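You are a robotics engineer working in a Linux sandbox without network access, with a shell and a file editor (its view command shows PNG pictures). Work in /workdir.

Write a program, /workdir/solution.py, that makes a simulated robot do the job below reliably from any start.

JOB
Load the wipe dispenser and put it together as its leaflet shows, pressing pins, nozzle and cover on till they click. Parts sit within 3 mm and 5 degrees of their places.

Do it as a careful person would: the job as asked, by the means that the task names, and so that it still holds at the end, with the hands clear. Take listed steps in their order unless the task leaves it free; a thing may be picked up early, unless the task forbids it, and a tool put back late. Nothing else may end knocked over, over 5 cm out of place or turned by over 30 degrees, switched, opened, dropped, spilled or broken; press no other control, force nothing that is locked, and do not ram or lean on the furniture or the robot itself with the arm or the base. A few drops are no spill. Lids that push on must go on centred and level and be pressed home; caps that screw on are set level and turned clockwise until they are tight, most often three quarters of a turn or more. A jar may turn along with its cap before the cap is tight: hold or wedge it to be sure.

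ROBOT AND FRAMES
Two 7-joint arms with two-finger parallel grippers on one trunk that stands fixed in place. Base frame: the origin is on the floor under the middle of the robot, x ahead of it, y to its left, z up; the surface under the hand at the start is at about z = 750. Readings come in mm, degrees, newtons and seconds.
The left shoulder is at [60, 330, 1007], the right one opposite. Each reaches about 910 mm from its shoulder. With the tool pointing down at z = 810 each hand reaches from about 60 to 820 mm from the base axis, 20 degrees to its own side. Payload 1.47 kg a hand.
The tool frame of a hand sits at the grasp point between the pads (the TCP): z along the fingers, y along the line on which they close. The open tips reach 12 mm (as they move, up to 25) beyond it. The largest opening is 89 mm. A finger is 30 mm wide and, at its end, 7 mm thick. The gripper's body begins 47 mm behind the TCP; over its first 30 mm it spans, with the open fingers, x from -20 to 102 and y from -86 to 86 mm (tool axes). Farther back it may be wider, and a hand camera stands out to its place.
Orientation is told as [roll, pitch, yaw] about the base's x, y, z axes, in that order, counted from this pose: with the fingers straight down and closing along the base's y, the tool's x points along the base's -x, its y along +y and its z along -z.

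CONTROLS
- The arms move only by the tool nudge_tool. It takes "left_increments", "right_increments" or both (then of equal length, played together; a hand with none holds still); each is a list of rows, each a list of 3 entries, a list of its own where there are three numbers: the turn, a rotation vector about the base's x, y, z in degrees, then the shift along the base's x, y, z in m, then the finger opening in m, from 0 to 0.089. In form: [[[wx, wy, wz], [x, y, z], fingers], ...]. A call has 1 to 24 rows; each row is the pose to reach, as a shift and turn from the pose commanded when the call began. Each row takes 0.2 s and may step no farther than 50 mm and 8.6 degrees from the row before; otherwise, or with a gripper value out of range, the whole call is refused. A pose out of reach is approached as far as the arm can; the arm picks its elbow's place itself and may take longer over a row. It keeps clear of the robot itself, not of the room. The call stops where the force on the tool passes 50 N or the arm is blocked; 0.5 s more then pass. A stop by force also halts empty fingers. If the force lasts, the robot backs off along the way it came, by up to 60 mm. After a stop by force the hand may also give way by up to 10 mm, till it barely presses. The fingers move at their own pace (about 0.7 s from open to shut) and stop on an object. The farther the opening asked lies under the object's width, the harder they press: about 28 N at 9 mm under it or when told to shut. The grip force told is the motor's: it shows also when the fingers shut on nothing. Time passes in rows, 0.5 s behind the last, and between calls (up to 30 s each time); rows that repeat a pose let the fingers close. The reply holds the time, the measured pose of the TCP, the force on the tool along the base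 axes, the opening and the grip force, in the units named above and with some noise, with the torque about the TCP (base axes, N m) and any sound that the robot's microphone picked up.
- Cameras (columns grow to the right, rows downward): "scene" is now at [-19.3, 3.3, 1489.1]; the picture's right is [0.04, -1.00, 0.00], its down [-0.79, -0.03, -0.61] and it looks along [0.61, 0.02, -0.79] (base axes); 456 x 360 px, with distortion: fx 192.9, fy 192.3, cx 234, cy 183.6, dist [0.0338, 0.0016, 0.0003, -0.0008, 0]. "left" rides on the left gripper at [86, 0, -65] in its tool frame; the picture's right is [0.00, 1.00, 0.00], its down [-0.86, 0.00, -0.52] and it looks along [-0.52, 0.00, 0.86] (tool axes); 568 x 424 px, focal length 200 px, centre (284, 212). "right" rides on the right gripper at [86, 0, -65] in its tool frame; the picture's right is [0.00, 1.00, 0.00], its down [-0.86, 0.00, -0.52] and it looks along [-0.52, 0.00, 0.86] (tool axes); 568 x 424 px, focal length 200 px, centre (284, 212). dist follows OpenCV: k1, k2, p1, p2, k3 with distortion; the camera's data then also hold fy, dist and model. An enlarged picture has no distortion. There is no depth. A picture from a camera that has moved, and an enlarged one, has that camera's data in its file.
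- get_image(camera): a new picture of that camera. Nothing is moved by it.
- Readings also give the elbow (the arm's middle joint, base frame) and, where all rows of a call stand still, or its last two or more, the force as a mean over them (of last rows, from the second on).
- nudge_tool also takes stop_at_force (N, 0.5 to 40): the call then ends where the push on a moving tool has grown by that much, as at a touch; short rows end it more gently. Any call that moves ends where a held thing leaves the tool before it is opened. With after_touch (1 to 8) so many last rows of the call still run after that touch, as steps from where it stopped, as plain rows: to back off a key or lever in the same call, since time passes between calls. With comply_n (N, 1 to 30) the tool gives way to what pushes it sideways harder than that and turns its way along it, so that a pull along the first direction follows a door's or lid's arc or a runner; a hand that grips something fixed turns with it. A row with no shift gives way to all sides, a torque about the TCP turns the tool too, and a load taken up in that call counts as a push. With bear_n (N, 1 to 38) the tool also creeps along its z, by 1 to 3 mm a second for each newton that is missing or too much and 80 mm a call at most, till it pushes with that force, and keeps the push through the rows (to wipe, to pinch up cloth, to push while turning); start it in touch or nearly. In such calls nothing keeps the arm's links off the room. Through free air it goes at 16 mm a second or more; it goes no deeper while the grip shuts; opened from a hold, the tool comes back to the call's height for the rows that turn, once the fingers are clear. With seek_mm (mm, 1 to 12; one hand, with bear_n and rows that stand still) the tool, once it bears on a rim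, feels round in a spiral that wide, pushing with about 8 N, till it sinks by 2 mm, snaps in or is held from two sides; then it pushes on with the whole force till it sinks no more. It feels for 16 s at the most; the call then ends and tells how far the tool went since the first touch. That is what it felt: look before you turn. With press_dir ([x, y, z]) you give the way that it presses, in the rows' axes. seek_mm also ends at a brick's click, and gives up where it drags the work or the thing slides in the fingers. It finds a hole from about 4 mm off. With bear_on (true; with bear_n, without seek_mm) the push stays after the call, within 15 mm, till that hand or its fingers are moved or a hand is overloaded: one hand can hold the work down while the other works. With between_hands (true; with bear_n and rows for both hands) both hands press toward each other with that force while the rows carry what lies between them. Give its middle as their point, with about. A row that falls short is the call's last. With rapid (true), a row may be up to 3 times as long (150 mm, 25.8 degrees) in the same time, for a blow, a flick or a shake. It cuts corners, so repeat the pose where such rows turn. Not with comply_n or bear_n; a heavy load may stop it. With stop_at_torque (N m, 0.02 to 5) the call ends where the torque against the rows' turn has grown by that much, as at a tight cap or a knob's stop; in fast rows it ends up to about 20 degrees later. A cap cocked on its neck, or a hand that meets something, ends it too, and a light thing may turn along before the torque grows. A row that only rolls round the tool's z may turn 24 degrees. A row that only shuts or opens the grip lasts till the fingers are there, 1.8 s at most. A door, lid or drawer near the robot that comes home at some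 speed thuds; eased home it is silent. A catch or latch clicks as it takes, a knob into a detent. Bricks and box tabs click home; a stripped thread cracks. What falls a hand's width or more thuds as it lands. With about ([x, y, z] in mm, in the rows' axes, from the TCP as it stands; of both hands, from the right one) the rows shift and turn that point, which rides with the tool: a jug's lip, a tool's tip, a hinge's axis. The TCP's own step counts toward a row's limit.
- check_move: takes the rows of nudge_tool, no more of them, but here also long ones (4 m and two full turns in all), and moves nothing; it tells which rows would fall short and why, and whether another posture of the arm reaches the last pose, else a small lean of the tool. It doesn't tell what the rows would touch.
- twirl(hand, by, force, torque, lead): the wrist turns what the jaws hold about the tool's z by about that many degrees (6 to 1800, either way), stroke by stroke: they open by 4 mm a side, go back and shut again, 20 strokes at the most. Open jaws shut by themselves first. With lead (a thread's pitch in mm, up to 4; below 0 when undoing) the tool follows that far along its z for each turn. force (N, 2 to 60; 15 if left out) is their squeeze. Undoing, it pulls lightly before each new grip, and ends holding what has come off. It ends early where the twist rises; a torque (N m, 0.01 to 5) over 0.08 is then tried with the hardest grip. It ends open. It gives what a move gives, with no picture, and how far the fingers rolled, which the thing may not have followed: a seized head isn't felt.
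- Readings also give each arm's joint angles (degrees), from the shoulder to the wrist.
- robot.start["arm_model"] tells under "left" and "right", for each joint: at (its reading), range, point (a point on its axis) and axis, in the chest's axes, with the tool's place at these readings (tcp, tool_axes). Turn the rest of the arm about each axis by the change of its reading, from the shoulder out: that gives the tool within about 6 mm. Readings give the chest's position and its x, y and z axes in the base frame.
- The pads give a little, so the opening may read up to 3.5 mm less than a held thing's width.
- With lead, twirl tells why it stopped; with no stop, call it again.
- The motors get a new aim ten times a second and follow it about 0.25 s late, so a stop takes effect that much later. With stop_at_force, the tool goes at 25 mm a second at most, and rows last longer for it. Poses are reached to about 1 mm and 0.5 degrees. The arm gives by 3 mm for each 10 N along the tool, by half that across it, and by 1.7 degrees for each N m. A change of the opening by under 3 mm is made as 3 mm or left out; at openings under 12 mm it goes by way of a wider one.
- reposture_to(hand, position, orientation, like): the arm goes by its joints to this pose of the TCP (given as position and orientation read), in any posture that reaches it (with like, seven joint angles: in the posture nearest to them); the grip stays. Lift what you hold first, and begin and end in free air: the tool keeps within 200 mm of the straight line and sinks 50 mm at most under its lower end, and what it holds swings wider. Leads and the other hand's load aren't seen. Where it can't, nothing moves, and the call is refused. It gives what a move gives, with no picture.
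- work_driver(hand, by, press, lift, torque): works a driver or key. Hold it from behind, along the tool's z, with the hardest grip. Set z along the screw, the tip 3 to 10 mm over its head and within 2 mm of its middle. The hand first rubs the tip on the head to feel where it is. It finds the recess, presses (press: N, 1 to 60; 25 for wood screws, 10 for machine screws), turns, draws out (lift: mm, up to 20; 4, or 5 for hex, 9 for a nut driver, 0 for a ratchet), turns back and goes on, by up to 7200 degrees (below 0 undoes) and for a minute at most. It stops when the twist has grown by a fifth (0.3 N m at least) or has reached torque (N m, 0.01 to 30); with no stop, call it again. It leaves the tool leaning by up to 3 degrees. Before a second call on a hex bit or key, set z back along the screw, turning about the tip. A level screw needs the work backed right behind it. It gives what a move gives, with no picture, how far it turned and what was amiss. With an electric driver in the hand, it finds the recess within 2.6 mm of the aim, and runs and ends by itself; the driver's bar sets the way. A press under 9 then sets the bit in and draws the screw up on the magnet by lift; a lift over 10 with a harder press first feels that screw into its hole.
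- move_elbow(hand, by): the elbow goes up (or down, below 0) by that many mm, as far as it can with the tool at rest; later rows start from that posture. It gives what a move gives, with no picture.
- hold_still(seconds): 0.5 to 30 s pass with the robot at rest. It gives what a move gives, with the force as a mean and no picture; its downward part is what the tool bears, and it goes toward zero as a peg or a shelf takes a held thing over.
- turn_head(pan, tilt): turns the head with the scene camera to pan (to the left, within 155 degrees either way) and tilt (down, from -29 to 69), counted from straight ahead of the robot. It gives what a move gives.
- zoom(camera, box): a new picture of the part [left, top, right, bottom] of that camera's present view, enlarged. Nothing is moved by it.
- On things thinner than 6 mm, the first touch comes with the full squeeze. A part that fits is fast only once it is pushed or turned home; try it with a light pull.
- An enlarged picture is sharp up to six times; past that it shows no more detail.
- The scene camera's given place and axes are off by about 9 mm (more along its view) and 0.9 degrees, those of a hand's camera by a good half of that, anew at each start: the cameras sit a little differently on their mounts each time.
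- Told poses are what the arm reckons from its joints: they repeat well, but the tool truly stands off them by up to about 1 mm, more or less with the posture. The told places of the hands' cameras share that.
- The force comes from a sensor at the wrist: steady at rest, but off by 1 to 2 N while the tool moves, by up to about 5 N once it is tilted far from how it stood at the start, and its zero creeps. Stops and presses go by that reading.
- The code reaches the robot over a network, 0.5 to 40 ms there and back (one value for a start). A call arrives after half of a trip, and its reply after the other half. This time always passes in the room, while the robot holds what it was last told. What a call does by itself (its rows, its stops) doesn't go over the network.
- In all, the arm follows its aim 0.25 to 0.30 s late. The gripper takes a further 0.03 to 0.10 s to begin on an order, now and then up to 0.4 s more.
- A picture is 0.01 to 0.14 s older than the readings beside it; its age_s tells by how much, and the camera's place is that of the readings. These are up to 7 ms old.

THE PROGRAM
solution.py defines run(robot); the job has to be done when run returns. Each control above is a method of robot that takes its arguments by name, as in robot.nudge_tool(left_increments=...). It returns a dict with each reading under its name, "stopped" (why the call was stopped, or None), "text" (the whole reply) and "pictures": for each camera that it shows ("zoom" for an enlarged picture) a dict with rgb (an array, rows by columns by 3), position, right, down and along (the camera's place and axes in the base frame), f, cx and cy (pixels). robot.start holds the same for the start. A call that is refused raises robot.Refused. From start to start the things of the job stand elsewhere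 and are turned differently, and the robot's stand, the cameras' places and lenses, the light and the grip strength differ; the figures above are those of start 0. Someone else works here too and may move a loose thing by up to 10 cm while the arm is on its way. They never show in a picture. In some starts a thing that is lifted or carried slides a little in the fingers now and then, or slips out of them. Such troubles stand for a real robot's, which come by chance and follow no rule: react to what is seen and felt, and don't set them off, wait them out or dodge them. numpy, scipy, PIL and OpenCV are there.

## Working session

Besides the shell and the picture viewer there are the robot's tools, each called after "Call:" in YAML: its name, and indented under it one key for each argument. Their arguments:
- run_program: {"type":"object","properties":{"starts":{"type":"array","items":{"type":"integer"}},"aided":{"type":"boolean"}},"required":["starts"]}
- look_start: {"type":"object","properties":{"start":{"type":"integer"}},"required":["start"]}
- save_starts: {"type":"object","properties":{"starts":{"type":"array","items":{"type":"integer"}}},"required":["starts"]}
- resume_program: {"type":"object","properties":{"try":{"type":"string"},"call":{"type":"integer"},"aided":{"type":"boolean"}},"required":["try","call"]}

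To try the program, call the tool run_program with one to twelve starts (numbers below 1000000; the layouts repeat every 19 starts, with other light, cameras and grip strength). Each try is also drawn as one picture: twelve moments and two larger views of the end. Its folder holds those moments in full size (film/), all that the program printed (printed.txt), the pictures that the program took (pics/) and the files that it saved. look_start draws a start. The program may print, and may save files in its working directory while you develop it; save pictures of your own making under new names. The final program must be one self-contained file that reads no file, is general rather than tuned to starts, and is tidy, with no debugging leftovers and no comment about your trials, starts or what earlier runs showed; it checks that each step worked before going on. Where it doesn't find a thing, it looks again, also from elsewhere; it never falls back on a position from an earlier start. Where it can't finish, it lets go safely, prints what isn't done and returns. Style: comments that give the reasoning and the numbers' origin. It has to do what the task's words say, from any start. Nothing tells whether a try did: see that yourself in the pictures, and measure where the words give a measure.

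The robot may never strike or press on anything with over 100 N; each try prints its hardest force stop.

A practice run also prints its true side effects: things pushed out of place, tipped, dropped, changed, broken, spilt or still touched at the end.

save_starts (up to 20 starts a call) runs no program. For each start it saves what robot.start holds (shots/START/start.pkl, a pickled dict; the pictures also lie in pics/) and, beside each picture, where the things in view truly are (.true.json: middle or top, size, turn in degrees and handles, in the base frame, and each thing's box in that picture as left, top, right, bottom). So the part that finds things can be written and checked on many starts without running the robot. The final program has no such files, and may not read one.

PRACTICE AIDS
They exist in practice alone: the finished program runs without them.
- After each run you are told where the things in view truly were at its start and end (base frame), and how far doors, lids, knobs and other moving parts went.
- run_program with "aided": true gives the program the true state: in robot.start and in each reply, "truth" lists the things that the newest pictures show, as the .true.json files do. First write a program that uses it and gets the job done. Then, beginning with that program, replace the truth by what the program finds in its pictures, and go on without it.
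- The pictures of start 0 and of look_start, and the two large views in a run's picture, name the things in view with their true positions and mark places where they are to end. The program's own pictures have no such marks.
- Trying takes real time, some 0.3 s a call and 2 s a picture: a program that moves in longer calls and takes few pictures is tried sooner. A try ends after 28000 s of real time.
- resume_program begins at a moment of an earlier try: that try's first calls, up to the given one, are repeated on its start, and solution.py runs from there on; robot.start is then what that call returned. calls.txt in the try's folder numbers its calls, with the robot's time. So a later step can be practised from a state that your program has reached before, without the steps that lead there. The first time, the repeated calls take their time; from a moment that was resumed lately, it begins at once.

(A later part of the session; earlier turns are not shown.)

```bash
cd /workdir; cat src/i_job.py
```

```text
# ---------------------------------------------------------------- the job

TRIES = 12  # for each step; drawing a part out of a corner may take several
# Where to try a part, in steps of its play along the case's x and y, while it finds no way in.
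PROBES = [(0, 0), (0, 0), (1, 0), (-1, 0), (0, 1), (0, -1), (1, 1), (-1, -1), (1, -1), (-1, 1)]


def seated(shape, T, seat):
    """Whether a part at T is in its seat, or needs only a push from above to get there."""
    shift = offset(seat, T)[0]
    lean, swing = angle(T[:3, 2], UP), angle(T[:3, 0], seat[:3, 0])
    if shape in STANDING:
        return norm(shift[:2]) < 2.5 and lean < 10 and shift[2] < STANDING[shape] + 3
    return (norm(shift[:2]) < 2.8 and lean < 3.5 and min(swing, 180 - swing) < 4
            and shift[2] < {WINDOW: 46}.get(shape, 3))


class Job:
    def __init__(self, robot):
        self.arms = [Arm(robot, side) for side in ('left', 'right')]
        self.scene = Scene(self.arms)
        self.eyes, self.planner = Eyes(self.scene), Planner(self.scene)
        self.refused = robot.Refused
        self.todo = list(STEPS)
        self.placed = None  # the part of the present step, once it is let go at its seat

    @property
    def carrier(self):
        return next((arm for arm in self.arms if arm.held), None)

    def survey(self):
        wanted = [shape for shape, _ in self.todo]
        for part in (self.placed, self.carrier and self.carrier.held):
            if part:
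                wanted.remove(part.shape)
        self.eyes.survey(wanted, self.todo[0])

    # ------------------------------------------------------------ taking and letting go

    def sight(self, arm, part, earlier=()):
        """Measures a loose part anew in an enlarged shot, together with earlier ones."""
        shape, T, others = part.shape, part.pose, self.scene.screens([part])
        shot = arm.look(around(shape, T, 6 if earlier else 14))
        lean = angle(T[:3, 2], UP) % 90
        slack, axes = (TIPPED if 2 < lean < 88 else LEVEL), np.eye(3)
        if shape is WINDOW and T[2, 2] > 0.98:
            slack, axes = SLOTTED, levelled(T, 0)[:3, :3]
        if earlier:  # two views tell the height as well
            slack = np.maximum(slack, (0, 0, 1.5, 0, 0, 0))
            T, share = fit(shape, T, [shot, *earlier], slack, others, 2, axes=axes)
        else:
            T, share = fit(shape, T, [shot], slack, others, shift=8, axes=axes)
            if share < 0.8:
                at = apply(T, shape.middle + 6 * (shape is PIN) * UP)
                T, share = better((T, share), locate(self.scene, shape, shot, at, heading(T[:3, 0]), others))
        mark(shot, shape, T, share)  #DEV
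        log('near' if earlier else 'far', T, share)  #DEV
        if share < 0.5:
            self.eyes.doubt(part)
            raise Retry(f'the {shape.name} is not where it was')
        # What seems to reach into the ground is measured too low.
        part.put(raised(T, -gap(apply(T, shape.skin), self.scene.ground(), 0)))
        return shot

    def pick(self, parts, goal):
        """Takes one of the parts, if possible so that it can go straight to goal."""
        plan = self.planner.choose(parts, goal)
        for noise in (0, 1.5, 3):  # in a tight place each new look would call for a new plan
            if plan is None:
                self.drag(parts)
                raise Retry(f'the {parts[0].shape.name} lies where the fingers do not fit')
            part, arm, grasp, T = plan
            log('pick', part.shape.name, arm.side, T @ DOWN, grasp.width, grasp.wide, grasp.short)  #DEV
            arm.order = grasp.wide
            self.planner.failed.append((arm, T))  # till the hand has got there
            self.eyes.go(arm, T @ pose((0, 0, -HOVER)))
            self.planner.failed.pop()
            far = self.sight(arm, part)
            T = self.planner.adjust(arm, part, grasp, T, noise)
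            if T is not None:
                break
            plan = self.planner.choose(parts, goal)
        else:
            self.eyes.doubt(part)
            raise Retry(f'no grasp on the {part.shape.name} holds good at a close look')
        arm.order = grasp.wide
        self.eyes.go(arm, T @ pose((0, 0, -28)))
        hold = inverse(part.pose) @ T
        self.sight(arm, part, [far])
        T = part.pose @ hold
        self.planner.failed.append((arm, T))
        arm.align(T @ pose((0, 0, -20)), 1.0)
        for _ in range(2):  # the force reading alone may end a move, as it is 1 to 2 N off
            if arm.feel(offset(arm.aim, T)[0], 3, 4.0) and norm(offset(arm.tool, T)[0]) > 1.5:
                log('touch at pick', offset(arm.tool, T)[0])  #DEV
                continue
            break
        if norm(offset(arm.tool, T)[0]) > 3:
            self.eyes.doubt(part, 150)
            raise Retry(f'the fingers met something beside the {part.shape.name}')
        arm.grip(grasp.shut)
        log('gripped', arm.opening, arm.squeeze, offset(arm.tool, T)[0])  #DEV
        if not (grasp.shut + 1 if grasp.shut else grasp.width - 5) < arm.opening < grasp.width + 3:
            arm.grip(grasp.wide)
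            self.eyes.doubt(part)
            raise Retry(f'the fingers missed the {part.shape.name}')
        self.planner.failed.pop()
        # The fingers draw the part to their middle and square; along them it stays as it lay.
        shift, turn = offset(np.eye(4), inverse(arm.tool) @ T)
        arm.taken = pose(shift * (1, 0, 1), pitch=turn[1]) @ inverse(grasp.tool)
        part.holder, part.local = arm, arm.taken
        arm.held, arm.grasp = part, grasp
        arm.glide(raised(arm.aim, 40), 10)
        return arm

    def drag(self, parts):
        """Draws one of the parts into the open: at 4 N the rubber fingertips hold it better
        than the board does. In any case the parts are then looked for anew."""
        plan = next(((part, *way) for part in parts if (way := self.planner.to_drag(part))), None)
        if plan:
            part, arm, T, shift = plan
            log('drag', part.shape.name, part.pose, shift)  #DEV
            arm.order = 0
            self.eyes.go(arm, raised(T, 60))
            self.sight(arm, part)
            arm.glide(raised(T, 25))
            if arm.feel(-30 * UP, 1.5, 2):
                arm.play([arm.aim] * 2 + line(arm.aim, moved(arm.aim, shift), 8), bear_n=4,
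                         press_dir=[0, 0, -1])
                arm.aim = arm.tool
                part.put(moved(part.pose, shift))
            arm.lift(70)
        for part in parts:
            self.eyes.doubt(part, 150)
        self.planner.failed = []

    def in_hand(self, arm):
        """Measures how the part lies between the fingers: it may have slid, or swung about them."""
        part, shape = arm.held, arm.held.shape
        shot = arm.look(around(shape, part.pose, 10))
        slack, swings = (1, 1, 2, 1, 2.5, 1), (0, -10, 10, -20, 20)
        if shape in (PAD, NOZZLE):
            shape = shape.squashed(part.local[1, :3], arm.opening / arm.grasp.width)
        elif arm.grasp.width == WINDOW.size[1]:  # seen edge on, it shows no more than a slide
            slack, swings = (0.3, 0.15, 4, 0.15, 0.3, 0.15), (0,)
        pinch = pose((0, 0, tip_reach(arm.opening) - 6))
        best, most = None, 0.45
        for swing, slide in itertools.product(swings, (0, 4, 8)):
            guess = arm.tool @ pinch @ pose(pitch=swing) @ inverse(pinch) @ arm.taken
            T, share = fit(shape, raised(guess, -slide), [shot], slack, axes=arm.tool[:3, :3])
            if share - 0.1 * bool(swing) > most + 0.03:
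                best, most = T, share - 0.1 * bool(swing)
            if most > 0.9:
                break
        if best is not None:
            mark(shot, part.shape, best, most)  #DEV
            part.put(best, arm)
        log('in hand', apply(part.local, shape.middle) - apply(arm.taken, shape.middle), offset(arm.taken, part.local)[1], most)  #DEV

    def release(self, arm, play=8):
        part, arm.held = arm.held, None
        part.put(part.pose)
        arm.grip(max(arm.grasp.width + play, 14))
        arm.glide(raised(arm.aim, 70), 15)

    def lay_down(self, arm, goal):
        """Lays the held part on a free place of the board, ready to be taken to goal."""
        part, shape = arm.held, arm.held.shape
        self.in_hand(arm)
        T = self.planner.stopover(arm, part, arm.grasp, goal)
        self.eyes.go(arm, raised(T, 30))
        if arm.feel(-30 * UP, 3) and arm.tool[2, 3] - T[2, 3] > 6:
            self.planner.taken.append(part.middle)
            for other in self.scene.loose():
                if norm(other.middle - part.middle) < 200:
                    self.eyes.doubt(other)
            raise Retry(f'something lies where the {shape.name} was to go')
        if arm.grasp.aslant is not None:
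            self.release(arm, 60 if shape in SLABS else 12)
            self.eyes.doubt(part)
            return
        self.release(arm)
        # It comes to rest on the side that is lowest.
        down = part.pose[:3, 1 if shape is WINDOW else 2]
        level = down * (1, 1, 0) if shape is PIN else np.sign(down[2]) * UP
        T = moved(part.pose, turn=np.cross(down, level) / max(norm(np.cross(down, level)), 1e-9) * angle(down, level))
        part.put(settle(shape, T, -UP, self.scene.ground()))
        log('staged', part.pose)  #DEV

    # ------------------------------------------------------------ setting in

    def insert(self, arm, seat):
        """Sets the held part in at its seat. False if that can't be done with the present hold."""
        scene, eyes = self.scene, self.eyes
        part, shape, short = arm.held, arm.held.shape, arm.grasp.short
        rim = {PIN: LID_TOP, NOZZLE: COLLAR_TOP, COVER: COLLAR_TOP + 9}.get(shape, CASE_TOP) - seat[2, 3]
        play = {WINDOW: 0.8, PIN: 1.5}.get(shape, 2.0)  # what clearance and chamfers forgive
        # From this height over its seat on, a part is guided and can be let go.
        enough = {WINDOW: 44, PAD: 8, REFILL: 8, PLATE: 8}.get(shape, rim - 2.5)

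        def target(height, probe=(0, 0)):
            return scene.case.pose @ moved(seat, (*np.multiply(probe, play), height)) @ inverse(part.local)

        def plan(seats):
            """Of these seats, which are alike, the one that the hand gets to best."""
            tools = [scene.case.pose @ raised(S, short + 2) @ inverse(part.local) for S in seats]
            put = self.planner.best(arm, tools, (arm.grasp.width, arm.grasp.width + 8), [part], 3, 70)
            return put and next((S,) for S, T in zip(seats, tools) if T is put[1])

        retrieved = None
        for k, probe in enumerate(PROBES):
            # The hand stays turned as it is, so that the probes work against one and the same error.
            if not (chosen := (k and plan([seat])) or plan(alike(shape, seat))):
                return False
            seat = chosen[0]
            # Seen from two heights with the hand turned as it will be, the seat and the part
            # share the errors of camera and arm, which then cancel. The first look is from as
            # steeply above as the arm allows.
            looks = [moved(target(rim + up), -target(0)[:3, 0] * (aside, aside, 0))
                     for up, aside in ((70, 40), (34, 40), (20, 40), (34, 0), (12, 0))[shape is not PIN:]]
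            eyes.go(arm, next((T for T in looks if scene.room_at(arm, T) > 4), looks[-1]))
            self.in_hand(arm)
            shots = [eyes.top_shot(arm)]
            # If it shows badly from here, the case is measured from elsewhere; after that, it is felt for.
            if not eyes.track(shots) and retrieved != k - 1:
                eyes.retrieve_case()
                retrieved = k
                continue
            if not plan([seat]):
                continue
            arm.glide(target(rim + 10))
            self.in_hand(arm)
            if shape in (WINDOW, *STANDING):
                eyes.track(shots + [eyes.top_shot(arm)], 0)
            arm.align(target(rim + 4, probe), 0.4 * play)
            log('aligned', probe, offset(arm.tool, target(rim + 4, probe))[0])  #DEV
            height = self.lower(arm, target(0)[2, 3], short, rim, enough)
            if height < enough:
                self.release(arm, 20 if shape is PIN else 8)  # a pin may sway
                stands = shape in STANDING or (shape is WINDOW and height > 5)
                part.put(scene.case.pose @ raised(seat, height * stands), scene.case)
                self.placed = part
                return True
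            arm.glide(raised(arm.aim, rim + 10 - height), 10)
        self.planner.missed = arm
        return False

    def lower(self, arm, home, short, rim, enough):
        """Lowers the held part by touch; returns how far it then is over its seat.

        home is the tool's height with the part in its seat. Under the rim, rubbing may end
        a move early, so it goes on with a little more force."""
        arm.clicks, zero, shape = 0, arm.force, arm.held.shape
        for force in (3, 5, 8):
            try:
                arm.feel((home + (short or -3.5) - arm.tool[2, 3]) * UP, 2, force)
            except Slipped:
                if arm.tool[2, 3] - home > enough:
                    raise
                return arm.tool[2, 3] - home
            height = arm.tool[2, 3] - home
            log('lowered', arm.held.shape.name, bool(arm.stopped), height, arm.force)  #DEV
            if height < (enough if shape is PIN else short + 2.5) or (force > 3 and height > rim - 2):
                break
        # A pin that merely stands in its hole may topple out. It takes 6 to 10 N to make it stick.
        if shape is PIN and height < enough:
            for push in arm.bear_down(zero):
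                if push > 13 or arm.tool[2, 3] - home < short + 0.7:
                    break
            height = arm.tool[2, 3] - home
            log('stuck', height, push)  #DEV
            arm.play([arm.tool] * 2)
        return height

    def lose(self, part):
        """Forgets where a part is; it will be looked for where it was last."""
        self.eyes.doubt(part)
        self.placed = None

    def check(self, arm, seat):
        """Looks whether the part that was let go stands in its seat: from where the hand is,
        and, if that leaves a doubt, from other sides."""
        scene, part = self.scene, self.placed
        for yaw, tilt in ((None, None), (25, 12), (115, -14), (205, 38)):
            if yaw and not self.eyes.view(arm, part.middle, 200, (yaw, yaw + 30), (tilt, 12, -5, 28)):
                continue
            if part.shape is LID:  # it hides the case's rim, and may have drawn the case along
                scene.lid = part
                self.eyes.track([self.eyes.top_shot(arm)])
                scene.lid = None
            elif yaw:
                self.eyes.track([self.eyes.top_shot(arm)])
            home = scene.case.pose @ seat
            # A window that was let go high in its grooves may have slid down by itself.
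            slid = part.shape is WINDOW and part.pose[2, 3] > home[2, 3] + 3
            for guess in (part.pose, home) if slid else (part.pose,):
                T, share = self.eyes.in_case(arm, part.shape, guess, [part])
                if share > 0.65 and seated(part.shape, T, home):
                    return T
        self.lose(part)
        raise Retry(f'the {part.shape.name} does not sit right')

    def steady(self, pin):
        """Lays one hand's shut fingertips on the lid, ready to hold it down. Returns that arm."""
        if not (found := self.planner.to_steady(pin)):
            return None
        arm, T = found
        arm.order = 0
        self.eyes.go(arm, raised(T, 14))
        arm.feel(-20 * UP, 2)
        self.scene.active = None  # it stays while the other hand works
        return arm

    def push_home(self, part, seat, helper):
        """Presses a part down with the shut fingertips: till it clicks, or, if it has no click, till
        it is felt to stand on its seat. Returns the arm and how high the part then is over its seat."""
        shape = part.shape
        point = apply(part.pose, (shape.size[2] + 8) * UP)
        arms = [a for a in self.arms if a is not helper]
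        if not (found := self.planner.to_touch(part, point, arms, (0, 6, 12))):
            raise Retry(f'the {shape.name} cannot be reached')
        arm, over = found
        # The case stands on the board, whose height is known better than one look tells the case's.
        home = over[2, 3] - point[2] + self.scene.board[2, 3] + seat[2, 3] + shape.size[2]
        arm.order = 0
        self.eyes.go(arm, raised(over, 10))
        arm.align(over, 0.8)
        zero = arm.force
        arm.feel((home - 3 - over[2, 3]) * UP, 2)
        if helper:  # only now, as a stop at a touch takes the push off both hands
            helper.bear(15)
        for push in arm.bear_down(zero):
            height, clicked = arm.tool[2, 3] - home, any(a.clicks for a in self.arms)
            if push > (41 if shape in STANDING else 12) or height < -5:
                break
            if clicked and height < 1.5 and push > (15 if height < 0.5 else 22):
                break
        arm.lift(50)
        return arm, height

    def press(self, part, seat):
        """Presses a part home, and looks whether it is.

        A pin sits only 9 mm inside the case's foot, where the jolt of its snap can tip the
        light case out from under the finger. So the other hand holds the far half down."""
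        helper = self.steady(part) if part.shape is PIN else None
        try:
            arm, height = self.push_home(part, seat, helper)
        finally:
            if helper:
                helper.lift(50)
                self.scene.park(helper)
        if height > -4:
            part.put(self.scene.case.pose @ raised(seat, height * (height > 2)), self.scene.case)
        if part.shape in STANDING and not any(a.clicks for a in self.arms):  # is the case where it seems?
            self.eyes.retrieve_case()
            arm = self.scene.active
        self.check(arm, seat)
        if not -4 < height < 2:
            raise Retry(f'the {part.shape.name} does not go home')

    def step(self):
        """Does the first of the steps that are still to do, going on from where it has got to."""
        shape, seat = self.todo[0]
        for _ in range(5):
            goal = self.scene.case.pose @ seat
            if self.eyes.doubts or not (self.placed or self.carrier or self.scene.loose(shape)):
                self.survey()
            for part in self.scene.loose(shape):
                if seated(shape, part.pose, goal):  # it has fallen into place
                    part.put(part.pose, self.scene.case)
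                    self.placed = part
            if self.placed:
                break
            if not (self.carrier or self.scene.loose(shape)):
                raise Retry(f'no {shape.name} is to be seen')
            arm = self.carrier or self.pick(self.scene.loose(shape), goal)
            if arm.grasp.final and self.insert(arm, seat):
                seen = self.check(arm, seat)
                if shape in (WINDOW, *STANDING):  # it is pressed where it stands
                    self.placed.put(seen, self.scene.case)
            else:
                self.lay_down(arm, goal)
        if not self.placed:
            raise Retry(f'the {shape.name} does not go in')
        if shape in STANDING or (shape is WINDOW and self.placed.local[2, 3] > seat[2, 3] + 1):
            self.press(self.placed, seat)
        if shape is LID:
            self.scene.lid = self.placed
        self.placed = self.planner.missed = None
        for arm in self.arms:
            arm.clicks = 0
        self.todo.pop(0)
        print(f'In place: {shape.name}.')

    def secure(self):
        """A pin that lies at the board's edge, or beside the board, may roll off the table at
        the first jolt. It is laid in a safe place before anything else is touched."""
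        goal = self.scene.case.pose @ next(seat for shape, seat in STEPS if shape is PIN)
        if not self.carrier:
            self.survey()
        for _ in range(4):
            risky = [p for p in self.scene.loose(PIN) if abs(p.pose[2, 2]) < 0.7
                     and self.scene.inset(apply(p.pose, 21 * UP)) < 12]
            if not (risky or self.carrier):
                break
            self.lay_down(self.carrier or self.pick(risky, goal), goal)

    # ------------------------------------------------------------ keeping at it

    def recover(self, trouble):
        arm = self.scene.active
        if arm is None:
            return
        if isinstance(trouble, Slipped):
            arm = self.carrier
            self.lose(arm.held)
            arm.held = None
        # Up, over whatever may lie there now, but no farther than the arm reaches with ease.
        arm.aim, chain = arm.tool, arm.chain
        way = line(arm.aim, raised(arm.aim, max(TABLE_TOP + 190 - arm.aim[2, 3], 0)), 15)
        least = min(chain.ease(arm.joints), 0) - 5
        arm.play(list(itertools.takewhile(lambda T: chain.ease(chain.solve(T, arm.joints)) > least, way)))

    def persist(self, action):
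        """Does the action, starting anew after each trouble."""
        trouble = None
        for _ in range(TRIES):
            try:
                if trouble:
                    self.recover(trouble)
                return action()
            except (Retry, self.refused, np.linalg.LinAlgError) as error:
                trouble = error
                print(f'Setback: {trouble}.')
                log('RETRY', trouble)  #DEV
        raise Retry(trouble)

    def let_go(self):
        """Puts down what a hand still holds: on a free place or, failing that, right below."""
        arm = self.carrier
        if arm is None:
            return
        try:
            self.lay_down(arm, self.scene.case.pose @ self.todo[0][1])
        except (Retry, self.refused):
            if arm.held:
                arm.feel((TABLE_TOP - arm.aim[2, 3]) * UP, 3)
                self.release(arm)

    def withdraw(self):
        self.let_go()
        for arm in sorted(self.arms, key=lambda a: a is not self.scene.active):
            self.scene.park(arm)


def run(robot):
    job = Job(robot)
    try:
        job.persist(job.eyes.prepare)
        job.persist(job.secure)
        while job.todo:
            job.persist(job.step)
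        print('The dispenser is loaded and put together.')
    except Exception as trouble:  # whatever it was, the hands still have to let go and get clear
        print(f'Stopped: {trouble}. Not done:', ', '.join(shape.name for shape, _ in job.todo))
    try:
        job.persist(job.withdraw)
    except Exception as trouble:
        print(f'The hands are not parked: {trouble}.')
```

```bash
cd /workdir; cat src/a_base.py src/b_shapes.py
```

```text
"""Loads and assembles the wipe dispenser in the order of its leaflet:
pad, two refills, weight plate, two windows, lid, four pins, nozzle, cover.

Every part goes through the same cycle: find it by colour, fit its model to the
edges in enlarged pictures, plan a grasp that is free at both ends, measure how
it lies in the hand, set it in by touch, and look whether it sits.
Units are mm, degrees and N; poses are 4x4 matrices in the base frame.
"""
import copy
import itertools
import re
from functools import cached_property, lru_cache

import cv2
import numpy as np
from scipy.spatial import ConvexHull
from scipy.spatial.transform import Rotation


class Retry(Exception):
    """A step went wrong in a way that a fresh look and a new try may mend."""


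class Slipped(Retry):
    """The part that a hand carried is no longer in it."""


# ---------------------------------------------------------------- poses

UP = np.array([0.0, 0.0, 1.0])


def pose(at=(0, 0, 0), roll=0, pitch=0, yaw=0):
    out = np.eye(4)
    out[:3, :3] = Rotation.from_euler('xyz', [roll, pitch, yaw], degrees=True).as_matrix()
    out[:3, 3] = at
    return out


def apply(T, points):
    return np.asarray(points, float) @ T[:3, :3].T + T[:3, 3]


def inverse(T):
    return np.linalg.inv(T)


def moved(T, shift=(0, 0, 0), turn=(0, 0, 0)):
    """T shifted along, and turned in place about, the base's axes (turn: rotation vector)."""
    out = T.copy()
    out[:3, :3] = Rotation.from_rotvec(np.radians(turn)).as_matrix() @ T[:3, :3]
    out[:3, 3] += shift
    return out


def offset(A, B):
    """The shift and turn for which moved(A, shift, turn) is B."""
    turn = Rotation.from_matrix(B[:3, :3] @ A[:3, :3].T).as_rotvec(degrees=True)
    return B[:3, 3] - A[:3, 3], turn


def raised(T, height):
    return moved(T, height * UP)


def norm(v):
    return float(np.linalg.norm(v))


def angle(u, v):
    return float(np.degrees(np.arccos(np.clip(np.dot(u, v) / norm(u) / norm(v), -1, 1))))


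def heading(v):
    return float(np.degrees(np.arctan2(v[1], v[0])))


def levelled(T, height):
    return pose((*T[:2, 3], height), yaw=heading(T[:3, 0]))


DOWN = pose(pitch=180)  # the tool's axes at the told orientation [0, 0, 0]


# ---------------------------------------------------------------- shapes

def outline(length, width, radius=0.0, at=(0, 0), z=0.0):
    """Corners of a level rounded rectangle, counter-clockwise; a circle at the largest radius."""
    points = []
    for k, (sx, sy) in enumerate(((1, 1), (-1, 1), (-1, -1), (1, -1))):
        for a in np.radians(90 * k + np.linspace(0, 90, 11 if radius else 1)):
            points.append((at[0] + sx * (length / 2 - radius) + radius * np.cos(a),
                           at[1] + sy * (width / 2 - radius) + radius * np.sin(a), z))
    points = np.array(points)
    return points[np.linalg.norm(points - np.roll(points, 1, 0), axis=1) > 1e-6]


def circle(diameter, z, at=(0, 0)):
    return outline(diameter, diameter, diameter / 2, at, z)


def along_edge(a, b, spacing):
    """Evenly spread samples of the edge a-b: points, directions and the length of each."""
    length = norm(b - a)
    n = int(np.ceil(length / spacing))
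    return (a + np.outer((np.arange(n) + 0.5) / n, b - a),
            np.tile((b - a) / length, (n, 1)), np.full(n, length / n))


class Block:
    """An upright prism with rounded corners; foot and top are chamfers as (inward, upward)."""

    def __init__(self, length, width, low, high, radius=0.0, at=(0, 0), foot=(0, 0), top=(0, 0)):
        self.centre = np.array([at[0], at[1], (low + high) / 2])
        self.half = np.array([length, width, high - low]) / 2
        self.radius = radius
        self.levels = {(foot[0], low), (0, low + foot[1]), (0, high - top[1]), (top[0], high)}

    @cached_property
    def hull(self):
        return ConvexHull(np.vstack([
            outline(*(2 * self.half[:2] - 2 * inset), max(self.radius - inset, 0), self.centre, z)
            for inset, z in sorted(self.levels)]))

    @cached_property
    def planes(self):
        return np.unique(self.hull.equations.round(6), axis=0)

    def edges(self, spacing):
        """Samples of all edges, each with the normals of the two faces that meet there."""
        hull = self.hull
        for i, (corners, others) in enumerate(zip(hull.simplices, hull.neighbors)):
            for k, j in enumerate(others):
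                n0, n1 = hull.equations[i, :3], hull.equations[j, :3]
                if i < j and n0 @ n1 < 0.9999:
                    p, t, w = along_edge(*hull.points[np.delete(corners, k)], spacing)
                    yield p, t, w, np.tile(n0, (len(p), 1)), np.tile(n1, (len(p), 1))

    def distance(self, points):
        """Signed distance of points from the block, leaving the chamfers aside."""
        q = np.abs(points - self.centre) - self.half
        a, b = q[..., 0] + self.radius, q[..., 1] + self.radius
        side = (np.hypot(np.maximum(a, 0), np.maximum(b, 0))
                + np.minimum(np.maximum(a, b), 0) - self.radius)
        return (np.hypot(np.maximum(side, 0), np.maximum(q[..., 2], 0))
                + np.minimum(np.maximum(side, q[..., 2]), 0))

    def crossing(self, eye, points, grow):
        """Where the rays from eye (0) through points (1) enter the block; inf if they miss."""
        normals, d = self.planes[:, :3], self.planes[:, 3] - grow
        rate = (points - eye) @ normals.T
        rate[np.abs(rate) < 1e-9] = 1e-9
        t = -(normals @ eye + d) / rate
        enter = np.where(rate < 0, t, 0).max(1)
        return np.where(enter < np.where(rate > 0, t, np.inf).min(1), enter, np.inf)

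    def skin(self, spacing):
        """Points all over the block's faces."""
        axes = [np.linspace(-h, h, int(np.ceil(2 * h / spacing)) + 1) for h in self.half]
        grid = np.stack(np.meshgrid(*axes), -1).reshape(-1, 3)
        grid = grid[(np.abs(grid) > self.half - 1e-6).any(1)]
        if self.radius:
            beyond = np.maximum(np.abs(grid[:, :2]) - self.half[:2] + self.radius, 0)
            length = np.maximum(np.linalg.norm(beyond, axis=1, keepdims=True), self.radius)
            grid[:, :2] -= np.sign(grid[:, :2]) * beyond * (1 - self.radius / length)
        return self.centre + grid


def disc(diameter, low, high, **chamfers):
    return Block(diameter, diameter, low, high, diameter / 2, **chamfers)


class Shape:
    """A rigid thing made of blocks, with its origin under its middle and x along its length.

    tint: its colour as (log R/G, log B/G).  rims: outlines on level faces that show as
    edges, such as holes; those at z = 0 are on its underside."""

    def __init__(self, name, blocks, tint=None, rims=(), round_=False, outlined=True):
        self.name, self.blocks, self.tint, self.rims = name, blocks, tint, rims
        self.round, self.outlined = round_, outlined
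        low = np.min([b.centre - b.half for b in blocks], 0)
        high = np.max([b.centre + b.half for b in blocks], 0)
        self.middle, self.size = (low + high) / 2, high - low
        self.span = norm(self.size) / 2
        self.strain = np.eye(3)

    def squashed(self, direction, share):
        """The shape as it looks when pressed to that share of its width along a direction."""
        shape = copy.copy(self)
        shape.strain = np.eye(3) - (1 - share) * np.outer(direction, direction)
        return shape

    @cached_property
    def samples(self):
        """Points, directions, lengths and face normals of the edges, and which are rims."""
        spacing = self.span / 30
        rows = [e for b in self.blocks for e in b.edges(spacing)] if self.outlined else []
        count = sum(len(e[0]) for e in rows)
        for rim in self.rims:
            for a, b in zip(rim, np.roll(rim, -1, 0)):
                p, t, w = along_edge(a, b, spacing)
                facing = np.tile(UP if a[2] else -UP, (len(p), 1))
                rows.append((p, t, w, facing, -facing))
        columns = [np.concatenate(c) for c in zip(*rows)]
        return (*columns, np.arange(len(columns[0])) >= count)

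    @cached_property
    def surface(self):
        """Points strewn evenly over the outer faces, and their normals."""
        triangles = np.vstack([b.hull.points[b.hull.simplices] for b in self.blocks])
        normals = np.vstack([b.hull.equations[:, :3] for b in self.blocks])
        areas = np.linalg.norm(np.cross(*(triangles[:, 1:] - triangles[:, :1]).swapaxes(0, 1)), axis=1)
        dice = np.random.default_rng(0)
        some = dice.choice(len(areas), 240, p=areas / areas.sum())
        points = np.einsum('ij,ijk->ik', dice.dirichlet((1, 1, 1), len(some)), triangles[some])
        outer = self.distance(np.eye(4), points + 2 * normals[some]) > 0
        return points[outer], normals[some][outer]

    @cached_property
    def skin(self):
        return np.vstack([b.skin(self.span / 8) for b in self.blocks])

    def distance(self, T, points):
        local = apply(inverse(T), points)
        return np.min([b.distance(local) for b in self.blocks], 0)

    def crossing(self, T, eye, points, grow):
        back = inverse(T)
        eye, points = apply(back, eye), apply(back, points)
        return np.min([b.crossing(eye, points, grow) for b in self.blocks], 0)


# The kit. Sizes and tints were measured in enlarged pictures of a calibrated hand camera.
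SIGNS = ((1, 1), (1, -1), (-1, 1), (-1, -1))
HOLES = [(75 * sx, 29 * sy) for sx, sy in SIGNS]
CASE_FLOOR, CASE_TOP, LID_TOP, COLLAR_TOP = 12, 72, 78, 88  # over the case's underside
GROOVE = 36.5  # from the case's middle to that of a window's groove


def wall_rim(side):
    """The top face of one half of the case: an end wall and two stubs with their grooves."""
    outer = outline(168, 84, 10, z=CASE_TOP)
    outer = outer[outer[:, 0] > 0]
    stub = [(24, 42), (24, 38.8), (28, 38.8), (28, 34.2), (24, 34.2), (24, 31), (66, 31)]
    inner = [(x, y, CASE_TOP) for x, y in stub + [(x, -y) for x, y in stub[::-1]]]
    return np.vstack([outer[np.argsort(np.arctan2(outer[:, 1], outer[:, 0]))], inner]) * (side, 1, 1)


CASE = Shape('case', [Block(168, 84, 0, CASE_FLOOR, 10)]
             + [Block(18, 84, 0, CASE_TOP, 8.9, (75 * s, 0)) for s in (1, -1)]
             + [Block(51, 11, 0, CASE_TOP, 0, (49.5 * sx, 36.5 * sy)) for sx, sy in SIGNS],
             (-0.02, 0.47), [wall_rim(1), wall_rim(-1)] + [circle(7.6, CASE_TOP, h) for h in HOLES],
             outlined=False)
PAD = Shape('moisture pad', [Block(127, 57, 0, 10, 1.5, foot=(1, 1), top=(1, 1))], (-0.70, 0.45))
REFILL = Shape('wipe refill', [Block(123, 55, 0, 16)], (-0.06, 0.10))
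PLATE = Shape('weight plate', [Block(124, 56, 0, 3, 6), Block(68, 24, 3, 14, 12)], (-0.07, 0.14),
              [outline(124, 56, 6, z=3), outline(68, 24, 12, z=14), outline(58, 14, 7, z=14)],
              outlined=False)  # its sides mirror the board
WINDOW = Shape('side window', [Block(55, 4, 0, 59, 0.7, foot=(0.6, 0.6), top=(0.6, 0.6))],
               (-0.19, 0.06))
# Of a window in its grooves only the top face shows well.
WINDOW_TOP = Shape('window top', [Block(55, 4, 58.4, 59)], WINDOW.tint)
LID = Shape('lid', [Block(168, 84, 6, 12, 10), disc(48, 12, 22, top=(1, 1))]
            + [Block(8, 61, 0, 6, 0, (61.5 * s, 0), foot=(2.5, 3)) for s in (1, -1)],
            (0.03, -0.01), [circle(8.4, 12, h) for h in HOLES])
# A pin stands on its tip: 16 mm of shank under 11 mm of head.
PIN = Shape('corner pin', [disc(7.2, 0, 16, foot=(1.2, 1.8)), disc(16, 16, 27, top=(1.3, 2))],
            (0.0, 0.65), round_=True)
NOZZLE = Shape('nozzle', [disc(31, 0, 8, foot=(1.5, 1.5)), disc(38, 8, 17, top=(1, 1))],
               (-0.81, 0.04), [circle(6, 17), circle(22, 0)], round_=True)
COVER = Shape('nozzle cover', [disc(48, 0, 14, top=(2, 2)), disc(18, 14, 26, top=(2, 2))],
              (0.01, 0.49), round_=True)
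SLABS = (PAD, REFILL, WINDOW)

# Fixtures of the parts board, in its frame: origin in the middle of its top, x as the case's.
BOARD_THICKNESS = 12
BOARD = Shape('board', [Block(800, 320, -BOARD_THICKNESS, 0)])
CASE_ON_BOARD = pose((0, 45, 0))
RACK = Shape('pin rack', [Block(160, 26, 0, 17)])
RACK_ON_BOARD = pose((225, -5, 0))
WINDOWS_ON_BOARD = [pose((x, 0, 0), yaw=90) for x in (-326, -366)]
STANDS = Shape('stands', [Block(72, 40, 0, 12, 0, (-346, 0)),  # the windows' holder, and the pad's ribs
                          Block(12, 46, 0, 8, 0, (-176, 105)), Block(12, 46, 0, 8, 0, (-254, 105))])
# The leaflet leans back by 20 degrees from a line 10 mm behind the board.
LEAFLET = Shape('leaflet', [Block(420, 100, 0, 285, 0, (0, 50))], (0.03, 0))
LEAFLET_ON_BOARD = pose((-40, 168, -BOARD_THICKNESS), roll=-20)
# Kept out of: the packs and bottles behind the board, and the walls to either side.
CLUTTER = Shape('clutter', [Block(1600, 300, -20, 70, 0, (0, 345)), Block(1600, 300, -20, 260, 0, (0, 450)),
                            Block(200, 2000, -800, 1200, 0, (720, 0)),
                            Block(200, 2000, -800, 1200, 0, (-760, 0))])
TABLE_TOP = 750
TABLE = Shape('table', [Block(3000, 3000, -100, 0)])
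TABLE_FRONT = 30  # the table's width before the board
# Past that, the grey of floor and robot shows. It is told in the board's frame.
BEYOND = Shape('beyond', [Block(3000, 1000, -12, -11, 0, (0, -660 - TABLE_FRONT))], (0, 0.1))
SHOULDER = Shape('shoulder', [disc(170, -400, 340)])  # with the upper arm standing on it
LINK_RADIUS = 62
LINK = Shape('link', [disc(2 * LINK_RADIUS, -50, 50)])  # a row of these stands for forearm and wrist


def tip_reach(opening):
    """How far the fingertips lie beyond the TCP: they swing on 55 mm links (felt on the board)."""
    return np.sqrt(55 ** 2 - (opening / 2 - 9) ** 2) - 29.7


@lru_cache(maxsize=None)
def fingers(opening):
    """The moving parts of the gripper in the tool frame, as the other hand's camera shows them."""
    tip, y = tip_reach(opening), opening / 2
    blocks = []
    for s in (1, -1):
        for length, inner, outer, low, high in ((30, 0, 7, -40, 0), (16, 7, 14, -45, -8),
                                                (29, 3, 19, -58, -40), (14, 14, 32, -70, -50),
                                                (14, 30, 52 - max(y - 30, 0) * 0.7, -86, -62)):
            blocks.append(Block(length, outer - inner, tip + low, tip + high, 0,
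                                (0, s * (y + (inner + outer) / 2))))
    return Shape('fingers', blocks)


# Palm, its upper part, the box on its back, camera, camera stalk, flange and wrist.
PALM = Shape('palm', [Block(48, 104, -85, -47, 0, (4, 0)), Block(68, 104, -155, -85, 0, (1, 0)),
                      Block(26, 30, -122, -78, 0, (-44, 0)), Block(35, 26, -102, -65, 0, (90, 0)),
                      Block(45, 12, -130, -88, 0, (55, 0)), Block(80, 80, -290, -155)])


@lru_cache(maxsize=None)
def finger_points(opening):
    blocks = fingers(opening).blocks
    points = np.vstack([b.skin(5 if i % 5 < 2 else 10) for i, b in enumerate(blocks)])
    # The pads' corners are rounded by 3 mm.
    corner = (np.abs(points[:, 0]) > 14.9) & (points[:, 2] > tip_reach(opening) - 0.1)
    points[corner] -= 0.9 * np.column_stack(
        [np.sign(points[corner, 0]), np.zeros(corner.sum()), np.ones(corner.sum())])
    return points


PALM_POINTS = np.vstack([b.skin(20 if b.centre[2] < -110 else 10) for b in PALM.blocks])
```

```bash
cd /workdir; cat src/h_eyes.py
```

```text
# ---------------------------------------------------------------- looking around

def around(shape, T, margin):
    """The corners of a box round the shape, `margin` mm wider on each side."""
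    corners = np.array(list(itertools.product((-1, 1), repeat=3)))
    return apply(T, shape.middle + corners * (shape.size / 2 + margin))


class Eyes:
    """Takes the hand cameras where they are needed, and keeps the scene up to date."""

    def __init__(self, scene):
        self.scene = scene
        self.sighting = None  # the first shot of the case, and its pose in that camera's frame
        self.doubts = []  # (shape, point): where a part was lost sight of
        self.hints = []  # (support, shape, point): where one showed, but in no usual pose
        self.rounds = 0  # surveys that left something missing

    def go(self, arm, T):
        """Moves an arm to T. Only one is out at a time."""
        scene = self.scene
        if scene.active not in (None, arm):
            scene.park(scene.active)
        scene.active = arm
        scene.travel(arm, T)

    def view(self, arm, point, distance, yaws, tilts):
        """Aims the camera at a point, from the first free one of these sides. False if none is."""
        side = np.sign(arm.chain.shoulder[1])
        for tilt, yaw in itertools.product(tilts, yaws):
            T = view_pose(point, distance, side * yaw, tilt)
            if self.scene.room_at(arm, T) > 10:
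                self.go(arm, T)
                return True
        return False

    def overlook(self, point, distance, yaw, tilts=(12, -5, 28, -22, 40)):
        """A shot of the surroundings of a point from above, by the nearer free hand, or None."""
        for arm in sorted(self.scene.arms, key=lambda a: (bool(a.held), norm(a.chain.shoulder - point))):
            if self.view(arm, point, distance, yaw + np.array([0, 20, 50, 80, 130]), tilts):
                return arm.look(point + 0.6 * distance * grid((-1, 1), (-1, 1)).reshape(-1, 3))
        return None

    def fit_case(self, shot, T, turns=(0,)):
        """Fits the case in a shot of a camera that may sit up to 18 mm off along its view."""
        sight = shot.camera[:3, 3] - apply(T, CASE.middle)
        best = (T, 0.0)
        for turn, depth in itertools.product(turns, (0, -6, 6, -12, 12, -18, 18)):
            guess = moved(T, depth * sight / norm(sight), turn * UP)
            best = better(best, fit(CASE, guess, [shot], (30, 30, 30, 1, 1, 8), shift=22, reach=4))
            if best[1] > 0.9:
                break
        mark(shot, CASE, *best)  #DEV
        return best

    def find_case(self):
        """Looks for the empty case from high above. The board lies under its first place."""
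        scene, arm = self.scene, self.scene.arms[0]
        for x, y, yaw in ((480, 30, 25), (560, 100, 90), (480, -100, 150)):
            below = pose((x, y, TABLE_TOP + BOARD_THICKNESS), yaw=-90)
            if not self.view(arm, below[:3, 3], 470, (yaw, yaw + 20), (12, -5, 28)):
                continue
            for at, yaw in spots(arm.look(), CASE, below, level(1000, 600)):
                T = pose((*at[:2], below[2, 3]), yaw=yaw)
                shot = arm.look(around(CASE, T, 35))
                T, share = self.fit_case(shot, T, (0, -10, 10))
                if share > 0.7:
                    # The case looks the same from both ends; its y is taken to point forward.
                    T = T if T[0, 1] > 0 else T @ pose(yaw=180)
                    scene.case = Part(CASE, levelled(T, below[2, 3]))
                    scene.parts = [scene.case]
                    if self.sighting is None:
                        self.sighting = (shot, inverse(shot.camera) @ T)
                        scene.board = scene.case.pose @ inverse(CASE_ON_BOARD)
                    return
        raise Retry('the case is not to be seen')

    def calibrate(self, arm):
        """The cameras sit some millimetres off their told places, more than the fits allow.
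        Six slanting views of the case from all round show by how much."""
        views, case = [], self.scene.case
        for yaw, tilts in ((25, (-25, -12, 35)), (70, (-22, 35, -10)), (110, (25, 12, -10)),
                           (150, (-22, 40, 28)), (195, (40, 28, -10)), (235, (-22, 35, 12))):
            if self.view(arm, case.middle, 240, (yaw,), tilts):
                shot = arm.look(around(CASE, case.pose, 22))
                T, share = self.fit_case(shot, case.pose)
                if share > 0.7:
                    views.append((shot, T))
        if len(views) >= 4:
            T, scatter = calibrate(arm, views)
            log('calibrated', arm.side, len(views), T, scatter, inverse(MOUNT) @ arm.mount)  #DEV
            if scatter < 0.35:  # twice what the edges' noise gives; more means that the case was moved
                return T
        arm.mount = MOUNT
        raise Retry(f'the {arm.side} camera does not see the case clearly')

    def prepare(self):
        scene = self.scene
        for arm in scene.arms:
            scene.park(arm)
        self.find_case()
        left, right = (self.calibrate(arm) for arm in scene.arms)
        if norm(offset(left, right)[0]) > 5:
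            raise Retry('the case was moved')
        scene.case.put(moved(left, *np.divide(offset(left, right), 2)))
        shot, seen = self.sighting
        first = levelled(shot.camera @ seen, scene.case.pose[2, 3])
        stayed = norm(offset(first, scene.case.pose)[0]) < 6
        log('first sighting', first, stayed)  #DEV
        scene.board = (scene.case.pose if stayed else first) @ inverse(CASE_ON_BOARD)

    def top_shot(self, arm):
        top = self.scene.lid or self.scene.case
        return arm.look(around(top.shape, top.pose, 8), [(arm.held.shape, arm.held.pose)] if arm.held else [])

    def track(self, shots, shift=5):
        """Measures anew where the case stands: by its rim or, once that is on, by the lid."""
        scene = self.scene
        top = scene.lid or scene.case
        seat = inverse(scene.case.pose) @ top.pose
        last, others = levelled(scene.case.pose, scene.board[2, 3]) @ seat, scene.things([top, scene.case])
        T, share = last, 0.0
        # Arm and camera may err by 2 mm in height; a fit that starts that far off finds the near edges only.
        for height, coarse in itertools.product((0, 1.5, -1.5), sorted({0, shift})):
            T, share = better((T, share), fit(top.shape, raised(last, height), shots, (5, 5, 1.5, 0.2, 0.2, 3),
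                                              others, shift=coarse))
            if share > 0.95:
                break
        for shot in shots: mark(shot, top.shape, T, share)  #DEV
        log('track', T @ inverse(seat), share, len(shots))  #DEV
        if share > 0.75:  # the two long edges alone, which leave a shift along them open, give up to 0.7
            scene.case.put(T @ inverse(seat))
        return share > 0.75

    def retrieve_case(self):
        """Finds the case after it has been moved."""
        scene = self.scene
        top, last = scene.lid or scene.case, scene.case.pose
        frame = raised(scene.board, top.pose[2, 3] - last[2, 3])
        for yaw in (25, 110, 200):
            shot = self.overlook(top.middle, 330, yaw)
            for at, turn in spots(shot, top.shape, frame, level(900, 400)) if shot else ():
                turn += 180 * (angle(pose(yaw=turn)[:3, 0], last[:3, 0]) > 90)
                for doubt in (0, -7, 7):
                    scene.case.put(pose((*at[:2], last[2, 3]), yaw=turn + doubt))
                    if self.track([shot], 20) and self.track([self.top_shot(shot.arm)]):
                        return
            scene.case.put(last)
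        raise Retry('the case is not to be seen')

    def doubt(self, part, radius=0.0):
        """Forgets a part and the loose ones round it; the next survey begins there."""
        self.doubts.append((part.shape, part.middle))
        gone = [part] + [p for p in self.scene.loose() if norm(p.middle - part.middle) < radius]
        self.scene.parts = [p for p in self.scene.parts if p not in gone]

    def survey(self, wanted, step):
        """Looks on till the loose parts are all known: `wanted` lists their shapes.
        step: the shape and seat of the part that is next to go in."""
        scene = self.scene
        doubts, self.doubts, self.hints = self.doubts, [], []
        for shape, point in doubts:
            self.scan(wanted, (*apply(inverse(scene.board), point)[:2], 280, 25), step)
            self.hunt(wanted, shape, point)
        places = [(200, -20, 370, 25), (-200, -20, 370, 25), (0, -110, 300, 90), (0, 130, 300, 200),
                  *[(x, y, 270, 120) for x in (310, 130, -130, -310) for y in (-110, 90)]]
        if scene.active is scene.arms[0]:
            places[:2] = places[1::-1]
        for place in places:
            self.scan(wanted, place)
        for _, shape, point in sorted(self.hints, key=lambda hint: -hint[0])[:3]:
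            self.hunt(wanted, shape, point)
        if step[0] in self.missing(wanted) and self.rounds:  # it may have fallen on or into the case
            self.scan(wanted, (*CASE_ON_BOARD[:2, 3], 280, 25), step)
            self.hunt(wanted, step[0], scene.case.middle)
        self.rounds += bool(self.missing(wanted))

    def missing(self, wanted):
        """The plate comes first: in part or as a whole it can pass for a window or a refill."""
        shapes = [s for s in dict.fromkeys(wanted) if len(self.scene.loose(s)) < wanted.count(s)]
        return sorted(shapes, key=lambda s: (s is not PLATE, -s.span))

    def register(self, shape, T):
        """Takes a find for a new part, unless it lies in a known one. Only the lid has parts in it."""
        scene = self.scene
        known = [(p.shape, p.pose) for p in scene.parts if p is not scene.lid]
        if gap(apply(T, [shape.middle]), known, 5) > 1.5:
            scene.parts.append(Part(shape, T))
            log('found', shape.name, T)  #DEV

    def scan(self, wanted, place, step=(None, None)):
        """Seeks the missing parts in their usual poses, from over a place (x, y, distance, yaw)."""
        if not self.missing(wanted):
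            return
        x, y, distance, yaw = place
        # Other sides give other glare and show what stood hidden.
        shot = self.overlook(apply(self.scene.board, (x, y, 0)), distance, (yaw + 70 * self.rounds) % 210)
        for shape in self.missing(wanted) if shot else ():
            found = self.in_seats(shot, shape, step[1] if shape is step[0] else None)
            if shape is not WINDOW or PLATE not in self.missing(wanted):
                found = itertools.chain(found, self.on_ground(shot, shape))
            for T in found:
                self.register(shape, T)
                if shape not in self.missing(wanted):
                    break

    def in_case(self, arm, shape, T, but=()):
        """The pose and support of a part that is to stand in the case at about T."""
        model, others, lean = (WINDOW_TOP, (), 0.5) if shape is WINDOW else (shape, self.scene.things(but), 3)
        shot = arm.look(around(model, T, 12))
        T, share = fit(model, T, [shot], (2, 2, 2, lean, lean, 3), others, shift=4)
        mark(shot, model, T, share)  #DEV
        log('in case', inverse(self.scene.case.pose) @ T, share)  #DEV
        return T, share

    def in_seats(self, shot, shape, seat):
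        """The poses of windows in their holder, and of a part that has fallen into its seat."""
        scene = self.scene
        for slot in WINDOWS_ON_BOARD * (shape is WINDOW):
            T = scene.board @ slot
            if shot.inside(shot.project(around(shape, T, 0))[0]).all():
                close = shot.arm.look(around(shape, T, 12))
                T, share = fit(shape, T, [close], SLOTTED, scene.things(), shift=5, axes=T[:3, :3])
                mark(close, shape, T, share)  #DEV
                log('slot', T, share)  #DEV
                if share > 0.7:
                    yield T
        if seat is not None and shot.inside(shot.project(around(shape, scene.case.pose @ seat, 0))[0]).all():
            heights = {STANDING.get(shape, 0) * k for k in (0, 0.5, 1)}
            T, share = better(*(self.in_case(shot.arm, shape, scene.case.pose @ raised(seat, h)) for h in heights))
            if share > 0.7:
                yield T

    def on_ground(self, shot, shape):
        """The poses of parts that lie on the board, on the table or over the edge between them."""
        scene = self.scene
        known = [(p.shape, p.pose) for p in scene.parts] + [(LEAFLET, scene.board @ LEAFLET_ON_BOARD)]
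        for at, yaw in spots(shot, shape, scene.board, GROUND, known):
            T, share = locate(scene, shape, shot, at, yaw, scene.screens())
            mark(shot, shape, T, share)  #DEV
            if 0.4 < share < 0.9:  # an enlarged picture settles the doubt
                close = shot.arm.look(around(shape, T, 15))
                T, share = locate(scene, shape, close, at, heading(T[:3, 0]), scene.screens())
                mark(close, shape, T, share)  #DEV
            log('spot', shape.name, T, share)  #DEV
            if share > (0.7 if self.rounds else 0.8):
                yield T
            else:
                self.hints.append((share, shape, at))

    def hunt(self, wanted, shape, point):
        """Seeks a missing part in any pose near a point: from above, and slanting from two sides."""
        if shape not in self.missing(wanted):
            return
        point = np.array([*point[:2], self.scene.board[2, 3] + 35])
        shots = [self.overlook(point, 250, (yaw + 70 * self.rounds) % 210, tilts)
                 for yaw, tilts in ((25, (-14, 38, -5)), (115, (-14, 38, 28)), (115, (12, 28, -5)))]
        shots = [shot for shot in shots if shot]
        T, share = discover(self.scene, shape, shots, point) if len(shots) > 1 else (None, 0.0)
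        log('hunt', shape.name, point, T, share, len(shots))  #DEV
        hunted(self.scene, shape, shots, point, T, share)  #DEV
        if share > 0.7:
            self.register(shape, T)
```

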